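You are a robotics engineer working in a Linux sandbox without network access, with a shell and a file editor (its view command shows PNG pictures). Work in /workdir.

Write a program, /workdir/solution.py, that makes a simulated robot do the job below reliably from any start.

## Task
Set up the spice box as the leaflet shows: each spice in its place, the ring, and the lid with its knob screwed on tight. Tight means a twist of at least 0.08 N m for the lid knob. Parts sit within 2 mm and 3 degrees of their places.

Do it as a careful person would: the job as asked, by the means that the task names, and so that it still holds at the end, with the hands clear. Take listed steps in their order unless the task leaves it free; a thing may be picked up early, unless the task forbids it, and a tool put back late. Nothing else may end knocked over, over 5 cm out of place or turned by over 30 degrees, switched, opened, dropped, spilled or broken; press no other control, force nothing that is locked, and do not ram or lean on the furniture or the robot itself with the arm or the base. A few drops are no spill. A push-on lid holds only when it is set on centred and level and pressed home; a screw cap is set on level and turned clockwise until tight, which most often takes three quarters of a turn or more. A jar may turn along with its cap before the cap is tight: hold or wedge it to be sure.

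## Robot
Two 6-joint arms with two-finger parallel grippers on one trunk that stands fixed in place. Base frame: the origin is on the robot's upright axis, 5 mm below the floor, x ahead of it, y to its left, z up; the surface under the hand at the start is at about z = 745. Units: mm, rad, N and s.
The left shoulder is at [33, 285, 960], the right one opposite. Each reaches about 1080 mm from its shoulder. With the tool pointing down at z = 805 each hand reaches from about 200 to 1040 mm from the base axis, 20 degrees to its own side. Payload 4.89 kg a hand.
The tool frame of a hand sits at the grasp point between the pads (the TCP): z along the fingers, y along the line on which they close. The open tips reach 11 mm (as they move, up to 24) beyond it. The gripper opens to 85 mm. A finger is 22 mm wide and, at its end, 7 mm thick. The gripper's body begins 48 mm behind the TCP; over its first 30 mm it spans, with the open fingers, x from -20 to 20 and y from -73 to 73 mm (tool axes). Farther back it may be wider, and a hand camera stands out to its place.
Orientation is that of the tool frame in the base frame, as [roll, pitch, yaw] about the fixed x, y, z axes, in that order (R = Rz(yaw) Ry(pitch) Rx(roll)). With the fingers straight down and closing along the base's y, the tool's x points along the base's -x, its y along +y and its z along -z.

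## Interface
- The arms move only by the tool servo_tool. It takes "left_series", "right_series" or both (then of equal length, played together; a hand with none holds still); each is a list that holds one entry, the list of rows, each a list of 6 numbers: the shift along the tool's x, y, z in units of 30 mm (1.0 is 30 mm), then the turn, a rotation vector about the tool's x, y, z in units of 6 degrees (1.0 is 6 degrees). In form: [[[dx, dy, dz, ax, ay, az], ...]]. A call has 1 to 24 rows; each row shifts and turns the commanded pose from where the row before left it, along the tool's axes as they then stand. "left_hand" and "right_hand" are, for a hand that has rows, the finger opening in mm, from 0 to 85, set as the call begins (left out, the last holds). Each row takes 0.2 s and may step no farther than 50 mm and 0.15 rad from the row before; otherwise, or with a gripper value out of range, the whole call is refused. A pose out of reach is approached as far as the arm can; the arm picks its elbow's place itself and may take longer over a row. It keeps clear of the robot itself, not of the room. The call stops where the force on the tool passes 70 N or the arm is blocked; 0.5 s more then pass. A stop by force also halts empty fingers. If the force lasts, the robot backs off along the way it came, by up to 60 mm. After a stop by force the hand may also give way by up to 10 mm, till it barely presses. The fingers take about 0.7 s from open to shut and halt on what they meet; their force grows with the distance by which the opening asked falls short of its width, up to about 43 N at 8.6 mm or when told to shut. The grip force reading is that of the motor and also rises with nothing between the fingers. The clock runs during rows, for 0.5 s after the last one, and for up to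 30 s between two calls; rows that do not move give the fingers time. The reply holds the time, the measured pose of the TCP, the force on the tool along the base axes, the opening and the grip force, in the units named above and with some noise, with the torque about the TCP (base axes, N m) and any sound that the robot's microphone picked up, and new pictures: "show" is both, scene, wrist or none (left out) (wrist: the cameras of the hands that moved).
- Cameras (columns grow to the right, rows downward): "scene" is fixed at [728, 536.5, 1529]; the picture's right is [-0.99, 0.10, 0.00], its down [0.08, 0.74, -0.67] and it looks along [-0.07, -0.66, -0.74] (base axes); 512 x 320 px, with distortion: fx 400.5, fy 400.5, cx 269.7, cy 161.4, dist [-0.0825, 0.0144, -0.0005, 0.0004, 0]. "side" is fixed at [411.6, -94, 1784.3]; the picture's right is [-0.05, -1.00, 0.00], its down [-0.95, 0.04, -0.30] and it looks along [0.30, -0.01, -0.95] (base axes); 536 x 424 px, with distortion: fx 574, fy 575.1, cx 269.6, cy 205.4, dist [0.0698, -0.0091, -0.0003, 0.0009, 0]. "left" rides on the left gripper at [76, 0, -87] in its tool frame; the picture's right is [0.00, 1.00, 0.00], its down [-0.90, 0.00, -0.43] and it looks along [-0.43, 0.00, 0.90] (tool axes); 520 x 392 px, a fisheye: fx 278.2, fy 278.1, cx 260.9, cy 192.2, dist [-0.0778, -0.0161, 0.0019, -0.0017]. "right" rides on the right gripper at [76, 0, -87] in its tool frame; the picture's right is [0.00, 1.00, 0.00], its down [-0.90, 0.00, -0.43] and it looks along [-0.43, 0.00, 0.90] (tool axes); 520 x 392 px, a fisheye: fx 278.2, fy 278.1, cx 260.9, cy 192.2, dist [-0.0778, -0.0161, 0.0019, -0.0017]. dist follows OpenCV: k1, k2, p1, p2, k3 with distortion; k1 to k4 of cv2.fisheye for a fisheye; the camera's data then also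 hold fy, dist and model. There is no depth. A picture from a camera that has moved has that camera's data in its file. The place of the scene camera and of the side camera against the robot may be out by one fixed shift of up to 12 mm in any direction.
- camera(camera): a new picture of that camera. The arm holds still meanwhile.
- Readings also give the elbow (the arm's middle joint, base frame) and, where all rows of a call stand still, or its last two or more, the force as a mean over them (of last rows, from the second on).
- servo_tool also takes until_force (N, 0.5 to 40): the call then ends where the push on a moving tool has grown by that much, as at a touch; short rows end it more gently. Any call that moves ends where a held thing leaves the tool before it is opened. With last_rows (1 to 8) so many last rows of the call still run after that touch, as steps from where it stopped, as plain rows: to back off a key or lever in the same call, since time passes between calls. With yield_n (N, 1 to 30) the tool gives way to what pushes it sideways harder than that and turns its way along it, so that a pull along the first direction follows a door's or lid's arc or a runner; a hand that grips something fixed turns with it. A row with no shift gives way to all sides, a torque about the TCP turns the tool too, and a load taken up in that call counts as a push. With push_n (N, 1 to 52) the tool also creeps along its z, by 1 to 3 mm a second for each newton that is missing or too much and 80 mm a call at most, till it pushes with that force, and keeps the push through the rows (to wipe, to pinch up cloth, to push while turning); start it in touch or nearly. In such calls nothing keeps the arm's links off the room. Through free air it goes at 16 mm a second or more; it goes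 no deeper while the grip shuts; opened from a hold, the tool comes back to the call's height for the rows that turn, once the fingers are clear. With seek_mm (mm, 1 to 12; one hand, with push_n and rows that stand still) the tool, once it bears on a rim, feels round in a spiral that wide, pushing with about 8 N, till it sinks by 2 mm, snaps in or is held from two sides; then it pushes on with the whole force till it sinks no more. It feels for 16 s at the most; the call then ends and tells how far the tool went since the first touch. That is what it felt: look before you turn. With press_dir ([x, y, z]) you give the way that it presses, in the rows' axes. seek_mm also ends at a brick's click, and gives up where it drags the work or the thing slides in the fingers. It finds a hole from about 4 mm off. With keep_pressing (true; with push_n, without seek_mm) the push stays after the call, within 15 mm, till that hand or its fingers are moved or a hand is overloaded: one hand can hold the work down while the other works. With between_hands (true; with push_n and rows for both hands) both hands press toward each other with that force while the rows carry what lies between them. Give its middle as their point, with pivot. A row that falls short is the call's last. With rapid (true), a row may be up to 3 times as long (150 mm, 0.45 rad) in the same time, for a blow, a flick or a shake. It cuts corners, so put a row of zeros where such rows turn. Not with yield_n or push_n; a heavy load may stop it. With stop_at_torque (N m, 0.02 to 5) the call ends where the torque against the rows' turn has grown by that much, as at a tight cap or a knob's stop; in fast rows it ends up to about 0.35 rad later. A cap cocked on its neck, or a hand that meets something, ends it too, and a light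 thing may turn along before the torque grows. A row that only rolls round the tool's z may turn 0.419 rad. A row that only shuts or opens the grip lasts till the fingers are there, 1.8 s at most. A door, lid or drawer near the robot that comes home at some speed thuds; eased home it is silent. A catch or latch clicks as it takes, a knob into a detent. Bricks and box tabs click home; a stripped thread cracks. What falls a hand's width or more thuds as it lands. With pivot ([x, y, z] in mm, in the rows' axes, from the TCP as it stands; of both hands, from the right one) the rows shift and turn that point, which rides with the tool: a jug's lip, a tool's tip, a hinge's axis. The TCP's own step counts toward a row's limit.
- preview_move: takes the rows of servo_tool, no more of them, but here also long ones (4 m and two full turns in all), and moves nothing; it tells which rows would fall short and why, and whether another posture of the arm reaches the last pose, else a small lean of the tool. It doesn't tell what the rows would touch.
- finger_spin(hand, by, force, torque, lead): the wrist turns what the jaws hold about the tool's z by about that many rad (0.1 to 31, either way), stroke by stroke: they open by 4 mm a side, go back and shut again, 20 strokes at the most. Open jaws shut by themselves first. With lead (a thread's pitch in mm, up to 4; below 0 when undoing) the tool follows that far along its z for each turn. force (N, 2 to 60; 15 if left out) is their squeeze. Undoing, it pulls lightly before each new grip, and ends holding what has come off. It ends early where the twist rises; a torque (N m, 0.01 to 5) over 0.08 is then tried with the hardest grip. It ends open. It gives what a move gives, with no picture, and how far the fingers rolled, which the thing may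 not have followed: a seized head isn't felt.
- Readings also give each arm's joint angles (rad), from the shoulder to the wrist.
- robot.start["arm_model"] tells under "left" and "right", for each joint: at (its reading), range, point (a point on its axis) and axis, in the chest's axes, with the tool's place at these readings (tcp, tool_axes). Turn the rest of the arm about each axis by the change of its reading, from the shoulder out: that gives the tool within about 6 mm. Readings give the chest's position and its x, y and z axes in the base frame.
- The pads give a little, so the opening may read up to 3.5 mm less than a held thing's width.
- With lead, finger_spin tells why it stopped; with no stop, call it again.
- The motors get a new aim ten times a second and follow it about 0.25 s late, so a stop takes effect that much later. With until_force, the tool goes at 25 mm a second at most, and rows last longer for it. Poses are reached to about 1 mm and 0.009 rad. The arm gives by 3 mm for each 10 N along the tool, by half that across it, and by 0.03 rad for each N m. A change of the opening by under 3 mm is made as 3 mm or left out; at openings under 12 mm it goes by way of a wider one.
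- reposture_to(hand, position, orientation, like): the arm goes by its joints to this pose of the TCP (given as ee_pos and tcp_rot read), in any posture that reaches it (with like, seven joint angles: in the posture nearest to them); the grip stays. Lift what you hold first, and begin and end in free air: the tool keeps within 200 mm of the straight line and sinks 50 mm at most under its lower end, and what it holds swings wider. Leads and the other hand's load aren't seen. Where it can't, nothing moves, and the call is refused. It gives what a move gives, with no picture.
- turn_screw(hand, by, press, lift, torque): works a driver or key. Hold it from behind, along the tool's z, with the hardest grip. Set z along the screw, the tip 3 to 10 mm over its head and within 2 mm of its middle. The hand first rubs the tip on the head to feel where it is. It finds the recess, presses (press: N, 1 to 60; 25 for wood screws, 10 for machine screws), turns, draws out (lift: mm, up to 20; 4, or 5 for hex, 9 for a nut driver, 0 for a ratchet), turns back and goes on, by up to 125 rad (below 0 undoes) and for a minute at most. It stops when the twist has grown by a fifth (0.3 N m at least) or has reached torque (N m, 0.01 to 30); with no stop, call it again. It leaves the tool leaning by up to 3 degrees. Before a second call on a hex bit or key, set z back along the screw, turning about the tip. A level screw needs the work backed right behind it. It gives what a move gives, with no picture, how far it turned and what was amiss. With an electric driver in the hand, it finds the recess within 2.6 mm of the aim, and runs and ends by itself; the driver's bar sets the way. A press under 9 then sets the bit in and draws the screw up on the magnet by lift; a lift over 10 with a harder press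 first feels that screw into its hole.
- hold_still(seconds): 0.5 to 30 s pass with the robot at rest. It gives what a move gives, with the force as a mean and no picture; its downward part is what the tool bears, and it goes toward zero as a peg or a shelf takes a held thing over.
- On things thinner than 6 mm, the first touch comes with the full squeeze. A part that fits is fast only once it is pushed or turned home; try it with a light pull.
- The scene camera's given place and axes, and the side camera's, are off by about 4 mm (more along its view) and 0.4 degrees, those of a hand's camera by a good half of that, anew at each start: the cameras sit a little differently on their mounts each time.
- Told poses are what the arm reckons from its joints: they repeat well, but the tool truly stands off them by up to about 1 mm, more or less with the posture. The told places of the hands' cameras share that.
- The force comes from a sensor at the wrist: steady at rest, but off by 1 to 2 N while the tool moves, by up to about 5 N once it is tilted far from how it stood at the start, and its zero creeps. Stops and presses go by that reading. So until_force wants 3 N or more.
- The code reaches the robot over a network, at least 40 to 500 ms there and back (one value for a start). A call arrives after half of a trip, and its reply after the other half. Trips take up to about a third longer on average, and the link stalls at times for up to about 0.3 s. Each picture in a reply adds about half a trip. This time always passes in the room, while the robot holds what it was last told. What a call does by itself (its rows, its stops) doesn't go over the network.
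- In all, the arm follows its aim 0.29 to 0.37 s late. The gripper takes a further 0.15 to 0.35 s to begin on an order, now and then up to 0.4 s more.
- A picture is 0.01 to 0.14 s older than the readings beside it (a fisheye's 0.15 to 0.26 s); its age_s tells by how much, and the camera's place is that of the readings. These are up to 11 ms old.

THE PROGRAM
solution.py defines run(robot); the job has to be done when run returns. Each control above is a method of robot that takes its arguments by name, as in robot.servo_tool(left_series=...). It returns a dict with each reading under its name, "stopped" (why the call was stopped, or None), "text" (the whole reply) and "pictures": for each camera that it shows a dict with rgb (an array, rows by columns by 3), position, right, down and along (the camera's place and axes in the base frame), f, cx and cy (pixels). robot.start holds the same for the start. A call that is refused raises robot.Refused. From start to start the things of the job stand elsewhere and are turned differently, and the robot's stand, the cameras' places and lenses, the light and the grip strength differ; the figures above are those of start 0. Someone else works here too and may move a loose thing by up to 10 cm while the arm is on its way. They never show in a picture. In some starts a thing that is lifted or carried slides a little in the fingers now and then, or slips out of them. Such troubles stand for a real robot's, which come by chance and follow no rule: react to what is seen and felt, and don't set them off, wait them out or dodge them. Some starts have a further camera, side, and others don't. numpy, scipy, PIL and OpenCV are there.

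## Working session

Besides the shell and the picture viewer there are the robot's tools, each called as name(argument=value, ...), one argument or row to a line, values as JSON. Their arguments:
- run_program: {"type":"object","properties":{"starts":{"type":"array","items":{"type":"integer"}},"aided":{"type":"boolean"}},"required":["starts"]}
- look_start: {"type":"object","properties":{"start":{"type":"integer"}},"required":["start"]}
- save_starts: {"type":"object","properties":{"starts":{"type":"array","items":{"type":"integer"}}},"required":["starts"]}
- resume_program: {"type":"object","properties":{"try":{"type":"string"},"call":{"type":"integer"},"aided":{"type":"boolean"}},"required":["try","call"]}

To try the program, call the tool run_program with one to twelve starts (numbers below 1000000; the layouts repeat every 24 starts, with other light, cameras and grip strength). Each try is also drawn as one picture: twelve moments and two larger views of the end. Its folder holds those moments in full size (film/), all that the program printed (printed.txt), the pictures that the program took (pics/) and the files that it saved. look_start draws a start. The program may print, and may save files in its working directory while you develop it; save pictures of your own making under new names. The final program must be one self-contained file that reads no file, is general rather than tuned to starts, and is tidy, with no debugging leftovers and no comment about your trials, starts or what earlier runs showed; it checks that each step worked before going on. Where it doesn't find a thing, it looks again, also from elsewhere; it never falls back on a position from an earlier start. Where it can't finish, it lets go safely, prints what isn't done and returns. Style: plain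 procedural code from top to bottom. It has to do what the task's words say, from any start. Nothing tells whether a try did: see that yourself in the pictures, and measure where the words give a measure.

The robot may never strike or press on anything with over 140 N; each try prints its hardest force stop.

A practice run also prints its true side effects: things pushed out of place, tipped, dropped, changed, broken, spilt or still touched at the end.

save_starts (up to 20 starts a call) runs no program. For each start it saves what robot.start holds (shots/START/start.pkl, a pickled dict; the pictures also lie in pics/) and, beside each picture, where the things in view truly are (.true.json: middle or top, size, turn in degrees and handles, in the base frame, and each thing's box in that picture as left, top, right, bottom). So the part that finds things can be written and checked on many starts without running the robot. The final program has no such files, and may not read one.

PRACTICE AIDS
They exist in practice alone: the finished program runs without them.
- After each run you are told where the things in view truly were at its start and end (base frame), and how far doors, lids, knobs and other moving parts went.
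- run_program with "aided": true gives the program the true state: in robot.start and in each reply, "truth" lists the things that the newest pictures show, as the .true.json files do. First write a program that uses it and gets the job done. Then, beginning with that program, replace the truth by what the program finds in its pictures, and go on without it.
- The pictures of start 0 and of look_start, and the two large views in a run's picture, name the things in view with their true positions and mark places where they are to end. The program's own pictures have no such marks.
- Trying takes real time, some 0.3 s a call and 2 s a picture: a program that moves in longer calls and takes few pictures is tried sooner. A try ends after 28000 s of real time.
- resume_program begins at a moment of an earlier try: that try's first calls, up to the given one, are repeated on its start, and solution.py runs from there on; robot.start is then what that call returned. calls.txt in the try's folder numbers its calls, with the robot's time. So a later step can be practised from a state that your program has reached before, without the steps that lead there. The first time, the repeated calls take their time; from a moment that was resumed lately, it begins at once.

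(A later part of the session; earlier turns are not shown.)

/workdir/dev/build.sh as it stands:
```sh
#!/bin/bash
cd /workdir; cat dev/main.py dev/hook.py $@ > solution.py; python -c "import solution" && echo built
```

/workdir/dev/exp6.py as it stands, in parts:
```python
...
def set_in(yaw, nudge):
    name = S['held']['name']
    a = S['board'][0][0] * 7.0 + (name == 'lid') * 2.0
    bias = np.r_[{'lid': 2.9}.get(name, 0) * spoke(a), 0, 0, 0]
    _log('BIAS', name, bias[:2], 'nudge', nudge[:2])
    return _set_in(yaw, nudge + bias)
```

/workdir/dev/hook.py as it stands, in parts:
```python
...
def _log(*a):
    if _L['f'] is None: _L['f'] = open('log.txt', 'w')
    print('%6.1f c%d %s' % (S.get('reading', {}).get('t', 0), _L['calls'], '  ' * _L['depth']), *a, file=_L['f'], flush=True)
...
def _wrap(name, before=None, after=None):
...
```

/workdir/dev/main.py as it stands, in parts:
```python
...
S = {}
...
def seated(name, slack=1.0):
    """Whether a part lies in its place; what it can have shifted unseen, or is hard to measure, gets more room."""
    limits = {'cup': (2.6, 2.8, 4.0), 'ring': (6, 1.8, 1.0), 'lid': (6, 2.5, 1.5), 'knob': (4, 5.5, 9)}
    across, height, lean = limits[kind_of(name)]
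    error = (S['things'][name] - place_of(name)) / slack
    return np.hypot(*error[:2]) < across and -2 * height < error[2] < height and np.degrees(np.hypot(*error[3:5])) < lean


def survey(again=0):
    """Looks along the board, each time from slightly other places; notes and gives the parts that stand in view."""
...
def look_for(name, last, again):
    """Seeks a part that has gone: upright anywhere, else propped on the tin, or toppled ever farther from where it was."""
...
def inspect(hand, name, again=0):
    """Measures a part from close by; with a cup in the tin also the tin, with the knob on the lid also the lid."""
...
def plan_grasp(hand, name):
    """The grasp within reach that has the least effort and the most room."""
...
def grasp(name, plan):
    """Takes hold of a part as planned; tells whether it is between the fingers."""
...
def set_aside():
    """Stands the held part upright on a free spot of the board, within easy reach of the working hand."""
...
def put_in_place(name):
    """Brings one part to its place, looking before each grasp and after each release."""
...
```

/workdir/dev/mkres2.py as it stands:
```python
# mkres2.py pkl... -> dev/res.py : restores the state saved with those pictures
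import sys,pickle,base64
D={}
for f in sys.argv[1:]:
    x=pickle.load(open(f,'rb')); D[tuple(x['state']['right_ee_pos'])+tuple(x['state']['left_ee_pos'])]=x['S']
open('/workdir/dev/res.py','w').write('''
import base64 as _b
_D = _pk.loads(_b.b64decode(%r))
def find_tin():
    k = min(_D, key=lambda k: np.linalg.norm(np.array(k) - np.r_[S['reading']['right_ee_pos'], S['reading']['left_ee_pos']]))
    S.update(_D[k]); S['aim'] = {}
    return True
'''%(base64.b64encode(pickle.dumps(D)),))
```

```bash
cd /workdir; awk '$1>533 && $1<675' runs/038_start66/log.txt | grep -E "servo|see_held|grasp|feel|inspect ->" | cut -c1-235; echo; awk '$1>581 && $1<603' runs/035_start66/log.txt | grep -E "servo|see_held|grasp|feel|inspect ->" | cut -c1-235
```

```text
 533.9 c37    inspect -> True [768.0 -487.6 763.5 | -0.1 0.0 0.0] 
 533.9 c37    grasp lid right cost 0.1 yaw 2 op 24 direct True tcp [ 767.96 -487.55  791.39] z [-0. -0. -1.]
 536.2 c39        servo r {'until_force': 4.5} [ 768.1 -488.2  791.4] yaw 2 F [-0.5, 0.4, 0.9] T [-0.06, -0.07, 0.01] op 24.4 0.0  []
 539.8 c39      feel -> left 0.0 xy [ 0.14 -0.65]
 539.8 c40      servo r {'right_hand': 0.0} [ 768.1 -487.8  792.2] yaw 2 F [-0.1, 0.0, 0.6] T [0.02, 0.01, 0.02] op 5.6 19.7  []
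 541.5 c40    grasp -> (True, (array([ 0.05,  0.  , 28.74]), array([ 0.  , -0.01, -1.  ])))
 541.5 c41      servo r {} [ 768.1 -487.   869.8] yaw 2 F [-0.1, -0.2, 0.4] T [0.03, -0.01, -0.01] op 0.0 16.8 STOP stopped in row 6 (right hand): the held thing left the tool; the commanded pose is now the []
 543.3 c42      servo r {'right_hand': 24.0} [ 768.1 -487.   869.6] yaw 2 F [0.0, -0.2, 0.5] T [0.02, 0.01, -0.01] op 24.0 0.2  []
 571.4 c61    inspect -> True [767.9 -488.6 763.4 | 0.0 -0.1 0.0] 
 571.4 c61    grasp lid right cost 0.0 yaw 2 op 24 direct True tcp [ 767.83 -488.64  791.32] z [ 0.  0. -1.]
 573.7 c63        servo r {'until_force': 4.5} [ 767.9 -488.6  790.9] yaw 2 F [-0.9, 0.1, 0.5] T [-0.01, -0.13, 0.01] op 24.4 0.0  []
 577.3 c63      feel -> left -0.4 xy [0.07 0.04]
 577.3 c64      servo r {'right_hand': 0.0} [ 768.  -488.6  791.9] yaw 2 F [0.3, -0.4, 0.3] T [0.07, 0.05, 0.02] op 5.6 19.6  []
 579.0 c64    grasp -> (True, (array([ 0.14, -0.  , 28.52]), array([ 0.,  0., -1.])))
 580.9 c66      servo r {'right_hand': 24.0} [ 767.4 -488.3  869.1] yaw 2 F [0.1, -0.3, 0.4] T [0.05, 0.01, 0.01] op 24.0 0.0  []
 608.9 c85    inspect -> True [767.0 -489.0 763.5 | -0.1 -0.0 0.0] 
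 608.9 c85    grasp lid right cost 0.1 yaw 2 op 24 direct True tcp [ 766.99 -488.93  791.43] z [ 0. -0. -1.]
 611.2 c87        servo r {'until_force': 4.5} [ 767.4 -489.   791.2] yaw 2 F [0.7, 0.2, -0.2] T [-0.02, 0.09, 0.01] op 24.0 0.1  []
 614.8 c87      feel -> left -0.2 xy [ 0.41 -0.07]
 614.8 c88      servo r {'right_hand': 0.0} [ 767.3 -488.9  791.3] yaw 2 F [-0.4, -0.1, 0.7] T [0.08, -0.03, 0.0] op 5.6 19.6  []
 616.3 c88    grasp -> (True, (array([ 0.3 ,  0.  , 27.81]), array([ 0.  , -0.01, -1.  ])))
 618.2 c90      servo r {} [ 755.8 -167.7  927.8] yaw 2 F [0.4, 0.2, 0.4] T [-0.03, 0.04, 0.0] op 0.0 16.4 STOP stopped in row 12 (right hand): the held thing left the tool; the commanded pose is now th []
 621.0 c91      servo r {'right_hand': 24.0} [ 755.7 -167.6  927.8] yaw 2 F [0.4, -0.2, 0.0] T [0.03, 0.05, -0.01] op 24.0 0.0  []
 648.4 c110    inspect -> True [756.4 -246.1 809.8 | 14.3 0.4 0.0] 
 648.4 c110    grasp lid right cost 5.0 yaw 92 op 24 direct True tcp [ 756.54 -253.05  836.88] z [-0.01  0.25 -0.97]
 652.1 c112        servo r {'until_force': 4.5} [ 757.1 -253.1  836.4] yaw 92 F [-0.8, 0.9, 1.0] T [-0.17, -0.11, -0.01] op 23.6 0.0  []
 655.1 c112      feel -> left -0.5 xy [ 0.56 -0.05]
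 655.1 c113      servo r {'right_hand': 0.0} [ 756.7 -254.2  836.6] yaw 92 F [-0.6, 1.1, 0.6] T [-0.18, -0.1, 0.01] op 5.6 19.6  []
 656.6 c113    grasp -> (True, (array([-1.24,  0.  , 27.94]), array([ 0.,  0., -1.])))
 659.9 c116      see_held -> [-1.25 -0.01 28.02] [ 0.  0. -1.] op 5.6 
 662.1 c118        servo r {'until_force': 4.5} [ 755.4 -169.9  832.7] yaw 93 F [0.3, -0.5, -1.1] T [0.0, 0.13, -0.01] op 5.6 19.0 STOP stopped in row 14 (right hand): the force on the tool changed by as much as was asked; the []
 666.0 c118      feel -> left 0.6 xy [-0.69 -0.87]
 666.0 c119      servo r {'right_hand': 24.0} [ 755.7 -169.1  832.7] yaw 93 F [0.1, -0.4, 0.9] T [0.06, 0.01, 0.0] op 24.0 0.1  []
 674.5 c124    inspect -> True [755.0 -169.3 804.3 | 0.1 0.1 2.2] 

 581.5 c69    inspect -> True [767.9 -487.8 763.4 | -0.0 -0.0 0.0] 
 581.5 c69    grasp lid right cost 0.1 yaw 3 op 24 direct True tcp [ 767.85 -487.82  791.35] z [ 0. -0. -1.]
 583.8 c71        servo r {'until_force': 4.5} [ 768.  -487.6  791.3] yaw 3 F [-0.4, -0.2, 0.1] T [0.03, -0.07, 0.02] op 24.0 0.1  []
 587.4 c71      feel -> left -0.1 xy [0.15 0.22]
 587.4 c72      servo r {'right_hand': 0.0} [ 768.  -487.6  791.2] yaw 3 F [-0.3, -0.4, 0.0] T [0.09, -0.04, 0.02] op 5.6 19.4  []
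 588.9 c72    grasp -> (True, (array([ 0.15, -0.  , 27.78]), array([ 0.,  0., -1.])))
 594.1 c75      see_held -> [ 0.14 -0.06 27.82] [ 0.  0. -1.] op 5.6 
 596.1 c77        servo r {'until_force': 4.5} [ 758.5 -183.1  832.1] yaw 3 F [0.1, 0.1, 0.4] T [0.01, 0.12, 0.03] op 5.6 19.6 STOP stopped in row 13 (right hand): the force on the tool changed by as much as was asked; the []
 599.9 c77      feel -> left 0.1 xy [-1.12 -0.39]
 599.9 c78      servo r {'right_hand': 24.0} [ 759.4 -183.4  832.2] yaw 3 F [0.2, 0.1, -0.3] T [-0.02, 0.03, 0.02] op 24.0 0.1  []
```

```bash
cd /workdir; for f in runs/025_*/log.txt runs/03[5-9]_*/log.txt; do echo $f; awk '/grasp lid/{p=1} /set_in ->/{p=0} p' $f | grep -E "_hand': 0.0|see_held" | sed -E 's/ +/ /g' | cut -c1-150; done | head -70
```

```text
runs/025_start66/log.txt
 511.5 c290 servo r {'right_hand': 0.0} [ 767.8 -487.6 791.2] yaw 2 F [0.0, -0.3, 0.7] T [0.07, 0.0, 0.03] op 5.6 19.8 []
 518.5 c293 see_held -> [-0.09 -0.06 27.96] [ 0.01 0. -1. ] op 5.6 
runs/025_start67/log.txt
 463.8 c264 servo r {'right_hand': 0.0} [ 686.4 -422.1 802.7] yaw -1 F [-0.5, -0.2, 1.1] T [0.0, -0.09, 0.01] op 5.6 27.2 []
 470.7 c267 see_held -> [ 0.35 0.02 27.68] [-0. 0. -1.] op 5.6 
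runs/025_start68/log.txt
 402.4 c224 servo r {'right_hand': 0.0} [ 629.5 -467.9 794.6] yaw -14 F [0.1, -0.2, 0.0] T [0.03, 0.05, 0.0] op 5.6 31.5 []
 409.6 c227 see_held -> [ 0.54 -0.1 28.08] [ 0. 0. -1.] op 5.6 
runs/025_start69/log.txt
 517.9 c249 servo r {'right_hand': 0.0} [ 659.4 -409.5 793.4] yaw 1 F [0.6, -0.1, 0.4] T [0.11, 0.12, 0.0] op 5.6 28.2 []
 526.0 c252 see_held -> [-0.15 0.11 27.76] [ 0.01 0. -1. ] op 5.6 
runs/025_start70/log.txt
 356.6 c209 servo r {'right_hand': 0.0} [ 663.3 -454.8 804.1] yaw -1 F [0.2, -0.4, 0.3] T [0.05, 0.05, 0.02] op 5.7 25.0 []
 363.0 c212 see_held -> [ 0.09 0.06 27.87] [ 0. 0. -1.] op 5.7 
runs/025_start71/log.txt
 479.1 c257 servo r {'right_hand': 0.0} [ 771. -331.9 805.2] yaw 11 F [0.2, -0.3, 0.3] T [-0.04, 0.07, 0.01] op 5.6 25.5 []
 486.0 c260 see_held -> [ 0.08 0.23 27.83] [ 0. 0. -1.] op 5.6 
runs/025_start72/log.txt
 465.1 c262 servo r {'right_hand': 0.0} [ 728.3 -399.2 801.4] yaw 3 F [-0.3, 0.6, 0.4] T [-0.11, 0.08, 0.01] op 5.5 36.4 []
 471.6 c265 see_held -> [-0.33 -0.06 27.59] [ 0.01 -0. -1. ] op 5.5 
runs/025_start73/log.txt
 457.8 c240 servo r {'right_hand': 0.0} [ 650.4 -349.7 791.9] yaw -12 F [0.2, 0.3, 0.2] T [-0.04, 0.07, -0.01] op 5.6 26.8 []
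 464.5 c243 see_held -> [ 0.15 0.05 27.7 ] [-0. 0. -1.] op 5.6 
runs/025_start74/log.txt
 442.8 c234 servo r {'right_hand': 0.0} [ 595.1 -517.8 796.8] yaw -14 F [0.2, -0.4, 0.3] T [0.06, 0.03, -0.01] op 5.5 29.9 []
 449.7 c237 see_held -> [-0.47 0.01 28.15] [ 0.01 -0. -1. ] op 5.5 
runs/025_start75/log.txt
 463.7 c264 servo r {'right_hand': 0.0} [ 630.9 -378.9 794.2] yaw -6 F [0.0, 0.4, 0.7] T [-0.06, -0.01, -0.01] op 5.7 39.2 []
 470.3 c267 see_held -> [ 0.34 -0.05 28.6 ] [ 0. 0. -1.] op 5.7 
runs/025_start76/log.txt
 389.1 c213 servo r {'right_hand': 0.0} [ 717.1 -445.1 805.1] yaw 10 F [0.4, 0.6, 0.7] T [-0.04, 0.06, -0.01] op 5.7 21.7 []
 396.2 c216 see_held -> [ 0.31 0.1 28.23] [-0. 0.01 -1. ] op 5.7 
runs/025_start77/log.txt
 386.3 c232 servo r {'right_hand': 0.0} [ 711.6 -501.1 792.8] yaw 2 F [-0.3, 0.1, 0.4] T [0.0, -0.01, -0.01] op 5.5 22.5 []
 393.1 c235 see_held -> [ 0.07 0.12 28.45] [-0. -0.01 -1. ] op 5.5 
runs/035_start66/log.txt
 587.4 c72 servo r {'right_hand': 0.0} [ 768. -487.6 791.2] yaw 3 F [-0.3, -0.4, 0.0] T [0.09, -0.04, 0.02] op 5.6 19.4 []
 594.1 c75 see_held -> [ 0.14 -0.06 27.82] [ 0. 0. -1.] op 5.6 
runs/036_start67/log.txt
 513.1 c53 servo r {'right_hand': 0.0} [ 686.8 -422. 803. ] yaw -1 F [-0.5, 0.0, 1.2] T [0.03, -0.06, 0.02] op 5.6 27.1 []
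 519.9 c56 see_held -> [ 0.37 0.06 28. ] [ 0.01 -0. -1. ] op 5.6 
runs/037_start68/log.txt
 430.7 c39 servo r {'right_hand': 0.0} [ 629.2 -467.8 794.2] yaw -15 F [0.2, 0.2, 0.5] T [-0.02, 0.04, 0.01] op 5.6 31.2 []
 437.9 c42 see_held -> [ 0.37 -0.14 27.65] [-0. -0. -1.] op 5.6 
runs/038_start66/log.txt
 539.8 c40 servo r {'right_hand': 0.0} [ 768.1 -487.8 792.2] yaw 2 F [-0.1, 0.0, 0.6] T [0.02, 0.01, 0.02] op 5.6 19.7 []
 577.3 c64 servo r {'right_hand': 0.0} [ 768. -488.6 791.9] yaw 2 F [0.3, -0.4, 0.3] T [0.07, 0.05, 0.02] op 5.6 19.6 []
 614.8 c88 servo r {'right_hand': 0.0} [ 767.3 -488.9 791.3] yaw 2 F [-0.4, -0.1, 0.7] T [0.08, -0.03, 0.0] op 5.6 19.6 []
 655.1 c113 servo r {'right_hand': 0.0} [ 756.7 -254.2 836.6] yaw 92 F [-0.6, 1.1, 0.6] T [-0.18, -0.1, 0.01] op 5.6 19.6 []
 659.9 c116 see_held -> [-1.25 -0.01 28.02] [ 0. 0. -1.] op 5.6 
runs/039_start67/log.txt
 490.8 c39 servo r {'right_hand': 0.0} [ 686.7 -422.2 803.2] yaw -1 F [-0.9, 0.5, 0.5] T [-0.03, -0.14, 0.02] op 5.6 27.2 []
 497.6 c42 see_held -> [ 0.27 0.06 28.26] [ 0.01 -0. -1. ] op 5.6 
```

```bash
cd /workdir; for s in 66 76 77; do echo start $s: $(grep -c "held thing left" runs/025_start$s/log.txt) left-the-tool stops, $(grep -c "set_in -> False\|set_aside -> False" runs/025_start$s/log.txt) lost; grep -A3 "put_in_place RING" runs/025_start$s/log.txt | grep "pic " | head -1; done
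cat > dev/exp7.py <<'E'

def assemble():
    survey()
    put_in_place('ring')
    hand = S['worker']
    for k in range(12):
        if not inspect(hand, 'lid'):
            look_for('lid', S['things']['lid'], 1)
            continue
        plan = plan_grasp(hand, 'lid')
        on = seated('lid')
        f0 = S['reading'][hand + '_ft_force'][2]
        if grasp('lid', plan):
            ok = set_aside() if on else set_in(plan['yaw'], np.zeros(6))
            _log('CARRY', k, 'off' if on else 'on', ok, 'empty Fz', f0)
_wrap('hover', None, lambda r, *a: '%s F %s' % (r, S['reading'][S['held']['hand'] + '_ft_force']))
E
```

```text
start 66: 1 left-the-tool stops, 1 lost
 473.5 c267      pic 80 right [739.9  48.3 889.9]
start 76: 0 left-the-tool stops, 0 lost
 347.2 c189      pic 61 right [635.8  38.2 901.2]
start 77: 0 left-the-tool stops, 0 lost
 348.1 c208      pic 68 right [650.7  42.1 889.8]
```

```bash
cd /workdir; python dev/mkres2.py runs/025_start66/v080.pkl runs/025_start76/v061.pkl; bash dev/build.sh dev/res.py dev/exp7.py
```

```text
built
```

resume_program(
  try="025_start66",
  call=267,
)

```text
start 66: the program ran to its end; ended at 820 s after 199 calls; force stops 0; side effects: none; picture: runs/040_start66/film.png
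truly, at the start (base frame, mm): spice tin middle [754.0, -170.0, 770.0], turned -88.0 degrees; salt cup middle [913.0, 61.0, 763.0], turned 92.0 degrees; turmeric cup middle [919.0, -109.0, 763.0], turned 92.0 degrees; mustard cup middle [936.0, -382.0, 763.0], turned 176.0 degrees; chilli cup middle [931.0, 160.0, 763.0], turned 149.0 degrees; coriander cup middle [993.0, -474.0, 760.0], turned -118.0 degrees; cardamom cup middle [916.0, -24.0, 763.0], turned 92.0 degrees; clove cup middle [925.0, -279.0, 763.0], turned 92.0 degrees; sealing ring middle [725.0, 92.0, 750.0], turned 115.0 degrees; glazed lid middle [768.0, -487.0, 760.0], turned -93.0 degrees; lid knob middle [922.0, -194.0, 757.0], turned 92.0 degrees; napkin middle [830.0, 322.0, 759.0], its own corners [[955.0, 287.0, 734.0], [832.0, 310.0, 734.0], [768.0, 263.0, 734.0], [852.0, 425.0, 736.0]], 20% lying open; pump cover middle [609.0, 527.0, 747.0], turned 93.0 degrees; pump impeller middle [524.0, 523.0, 750.0], turned 113.0 degrees; bearing ring middle [694.0, 531.0, 739.0], turned 93.0 degrees; knurled nut middle [773.0, 535.0, 743.0], turned 93.0 degrees
truly, at the end (base frame, mm): spice tin middle [754.0, -170.0, 770.0], turned -88.0 degrees; salt cup middle [754.0, -170.0, 767.0], turned 103.0 degrees; turmeric cup middle [818.0, -168.0, 767.0], turned 164.0 degrees; mustard cup middle [784.0, -114.0, 767.0], turned -124.0 degrees; chilli cup middle [720.0, -116.0, 767.0], turned 91.0 degrees; coriander cup middle [690.0, -172.0, 767.0], turned -91.0 degrees; cardamom cup middle [724.0, -226.0, 767.0], turned -105.0 degrees; clove cup middle [788.0, -224.0, 767.0], turned 33.0 degrees; sealing ring middle [755.0, -171.0, 795.0], turned 115.0 degrees; glazed lid middle [831.0, -388.0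, 760.0], turned -95.0 degrees; lid knob middle [922.0, -194.0, 757.0], turned 92.0 degrees; pump impeller middle [524.0, 523.0, 750.0], turned 113.0 degrees; pump cover middle [609.0, 527.0, 747.0], turned 93.0 degrees; bearing ring middle [694.0, 531.0, 739.0], turned 93.0 degrees; spray arm middle [514.0, 723.0, 742.0], turned -87.0 degrees
The lid has slipped out of the fingers.
The lid has slipped out of the fingers.
Not done: coriander, ring, lid, knob
```

resume_program(
  try="025_start76",
  call=189,
)

```text
start 76: the program ran to its end; ended at 729 s after 198 calls; force stops 0; side effects: none; picture: runs/041_start76/film.png
truly, at the start (base frame, mm): spice tin middle [681.0, -170.0, 784.0], turned -81.0 degrees; salt cup middle [809.0, 79.0, 777.0], turned 99.0 degrees; turmeric cup middle [813.0, -90.0, 777.0], turned 19.0 degrees; mustard cup middle [878.0, -341.0, 777.0], turned 99.0 degrees; chilli cup middle [854.0, 174.0, 775.0], turned -10.0 degrees; coriander cup middle [937.0, -448.0, 777.0], turned 167.0 degrees; cardamom cup middle [800.0, -15.0, 777.0], turned 96.0 degrees; clove cup middle [864.0, -257.0, 777.0], turned 99.0 degrees; sealing ring middle [619.0, 80.0, 764.0], turned 89.0 degrees; glazed lid middle [718.0, -445.0, 774.0], turned 170.0 degrees; lid knob middle [826.0, -185.0, 771.0], turned 123.0 degrees; spice board middle [732.0, -162.0, 753.0], turned -81.0 degrees; napkin middle [704.0, 334.0, 773.0], its own corners [[832.0, 312.0, 749.0], [707.0, 323.0, 749.0], [648.0, 270.0, 749.0], [715.0, 439.0, 751.0]], 20% lying open; spice box leaflet middle [990.0, -120.0, 881.0], turned -81.0 degrees
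truly, at the end (base frame, mm): spice tin middle [681.0, -171.0, 784.0], turned -81.0 degrees; salt cup middle [681.0, -170.0, 781.0], turned 99.0 degrees; turmeric cup middle [744.0, -161.0, 781.0], turned 48.0 degrees; mustard cup middle [703.0, -110.0, 781.0], turned 159.0 degrees; chilli cup middle [640.0, -121.0, 781.0], turned -176.0 degrees; coriander cup middle [618.0, -181.0, 781.0], turned 167.0 degrees; cardamom cup middle [658.0, -230.0, 781.0], turned 156.0 degrees; clove cup middle [722.0, -220.0, 781.0], turned 39.0 degrees; sealing ring middle [681.0, -171.0, 809.0], turned 89.0 degrees; glazed lid middle [681.0, -170.0, 815.0], turned 115.0 degrees; lid knob middle [826.0, -185.0, 771.0], turned 123.0 degrees; pump cover middle [463.0, 515.0, 761.0], turned 99.0 degrees; pump impeller middle [379.0, 502.0, 764.0], turned 119.0 degrees; bearing ring middle [547.0, 528.0, 753.0], turned 99.0 degrees; knurled nut middle [626.0, 540.0, 757.0], turned 99.0 degrees; napkin middle [704.0, 334.0, 773.0], its own corners [[832.0, 312.0, 749.0], [707.0, 323.0, 749.0], [648.0, 270.0, 749.0], [715.0, 439.0, 751.0]], 20% lying open
The lid has slipped out of the fingers.
Not done: ring, lid, knob
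```

```bash
cd /workdir; cp dev/main.py solution.py; for d in runs/04[01]_*; do echo == $d; grep -E "CARRY" $d/log.txt | cut -c1-100; awk '/grasp lid/{p=1} p' $d/log.txt | grep "hover ->" | head -4 | cut -c1-100;  awk '/grasp lid/{p=1} p' $d/log.txt | grep -E "see_held" | sed -E 's/ +/ /g' | cut -d' ' -f5- | cut -c1-60; done
```

```text
== runs/040_start66
 554.3 c47  CARRY 0 on True empty Fz 0.3
 579.4 c61  CARRY 1 off True empty Fz 1.2
 605.7 c75  CARRY 2 on True empty Fz 0.5
 630.6 c89  CARRY 3 off True empty Fz 0.6
 656.3 c103  CARRY 4 on True empty Fz 0.5
 680.7 c117  CARRY 5 off True empty Fz 0.0
 697.5 c127  CARRY 6 on False empty Fz 1.0
 722.3 c141  CARRY 7 on True empty Fz 0.6
 739.1 c152  CARRY 8 off False empty Fz 0.5
 790.7 c184  CARRY 10 on True empty Fz 0.9
 817.5 c198  CARRY 11 off True empty Fz 1.0
 545.2 c42    hover -> True F [0.3, 0.4, -1.9]
 547.2 c44    hover -> True F [-0.3, -0.1, -1.4]
 568.8 c56    hover -> True F [-0.2, 1.1, -1.2]
 570.4 c58    hover -> True F [-0.2, 1.0, -1.4]
-> [-0.04 -0.04 28.23] [ 0. -0.01 -1. ] op 5.6 
-> [-0.15 -0.04 27.81] [ 0. -0. -1.] op 5.6 
-> [ 0.09 -0.03 27.5 ] [ 0.01 -0. -1. ] op 5.2 
-> [ 0.2 0.08 27.92] [ 0.01 0. -1. ] op 5.2 
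-> [ 0.03 -0.05 27.5 ] [ 0.01 -0. -1. ] op 5.6 
-> [ 0.66 0.01 27.59] [ 0.01 0. -1. ] op 5.2 
-> [ 0.09 -0.17 31.62] [ 0. 0. -1.] op 5.6 
-> [-0.24 -0.43 28.38] [ 0.01 -0.01 -1. ] op 5.6 
-> [-0.39 -0.08 27.42] [ 0.01 0. -1. ] op 5.6 
== runs/041_start76
 435.3 c47  CARRY 0 on True empty Fz 0.2
 462.6 c61  CARRY 1 off True empty Fz -0.3
 491.1 c75  CARRY 2 on True empty Fz 0.2
 518.2 c89  CARRY 3 off True empty Fz -0.2
 545.9 c103  CARRY 4 on True empty Fz -0.4
 572.9 c117  CARRY 5 off True empty Fz -0.3
 600.4 c131  CARRY 6 on True empty Fz -0.6
 617.1 c141  CARRY 7 off False empty Fz -0.6
 644.5 c155  CARRY 8 off True empty Fz -0.2
 671.8 c169  CARRY 9 on True empty Fz -0.3
 698.1 c183  CARRY 10 off True empty Fz -0.2
 726.1 c197  CARRY 11 on True empty Fz 0.3
 425.2 c42    hover -> True F [0.2, 0.4, -1.8]
 427.5 c44    hover -> True F [0.7, 0.2, -1.6]
 451.5 c56    hover -> True F [0.2, 0.5, -1.9]
 453.3 c58    hover -> True F [0.2, 0.6, -2.0]
-> [-0.11 0.07 28.34] [-0. 0. -1.] op 5.7 
-> [ 0.43 0.1 28.45] [-0. -0. -1.] op 5.7 
-> [ 0.53 0.1 27.87] [-0. 0. -1.] op 5.3 
-> [ 0.28 0.06 27.45] [ 0. -0. -1.] op 5.7 
-> [-0.17 0.07 27.66] [ 0. -0. -1.] op 5.3 
-> [ 0.08 0.09 28.35] [ 0.01 -0. -1. ] op 5.3 
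-> [ 0.22 0.08 27.99] [ 0. 0.01 -1. ] op 5.3 
-> [ 0.23 -0.01 27.81] [ 0. -0. -1.] op 5.3 
-> [ 0.23 0.06 27.96] [ 0. 0. -1.] op 5.3 
-> [ 0.19 0.04 28.19] [ 0.01 -0. -1. ] op 5.3 
-> [ 0.08 0.01 27.6 ] [ 0. 0. -1.] op 5.3 
```

```bash
cd /workdir; cmp solution.py dev/main_v10.py && echo final; grep -nE "hook|_log|pickle|open\(|truth" solution.py
```

```text
final
```

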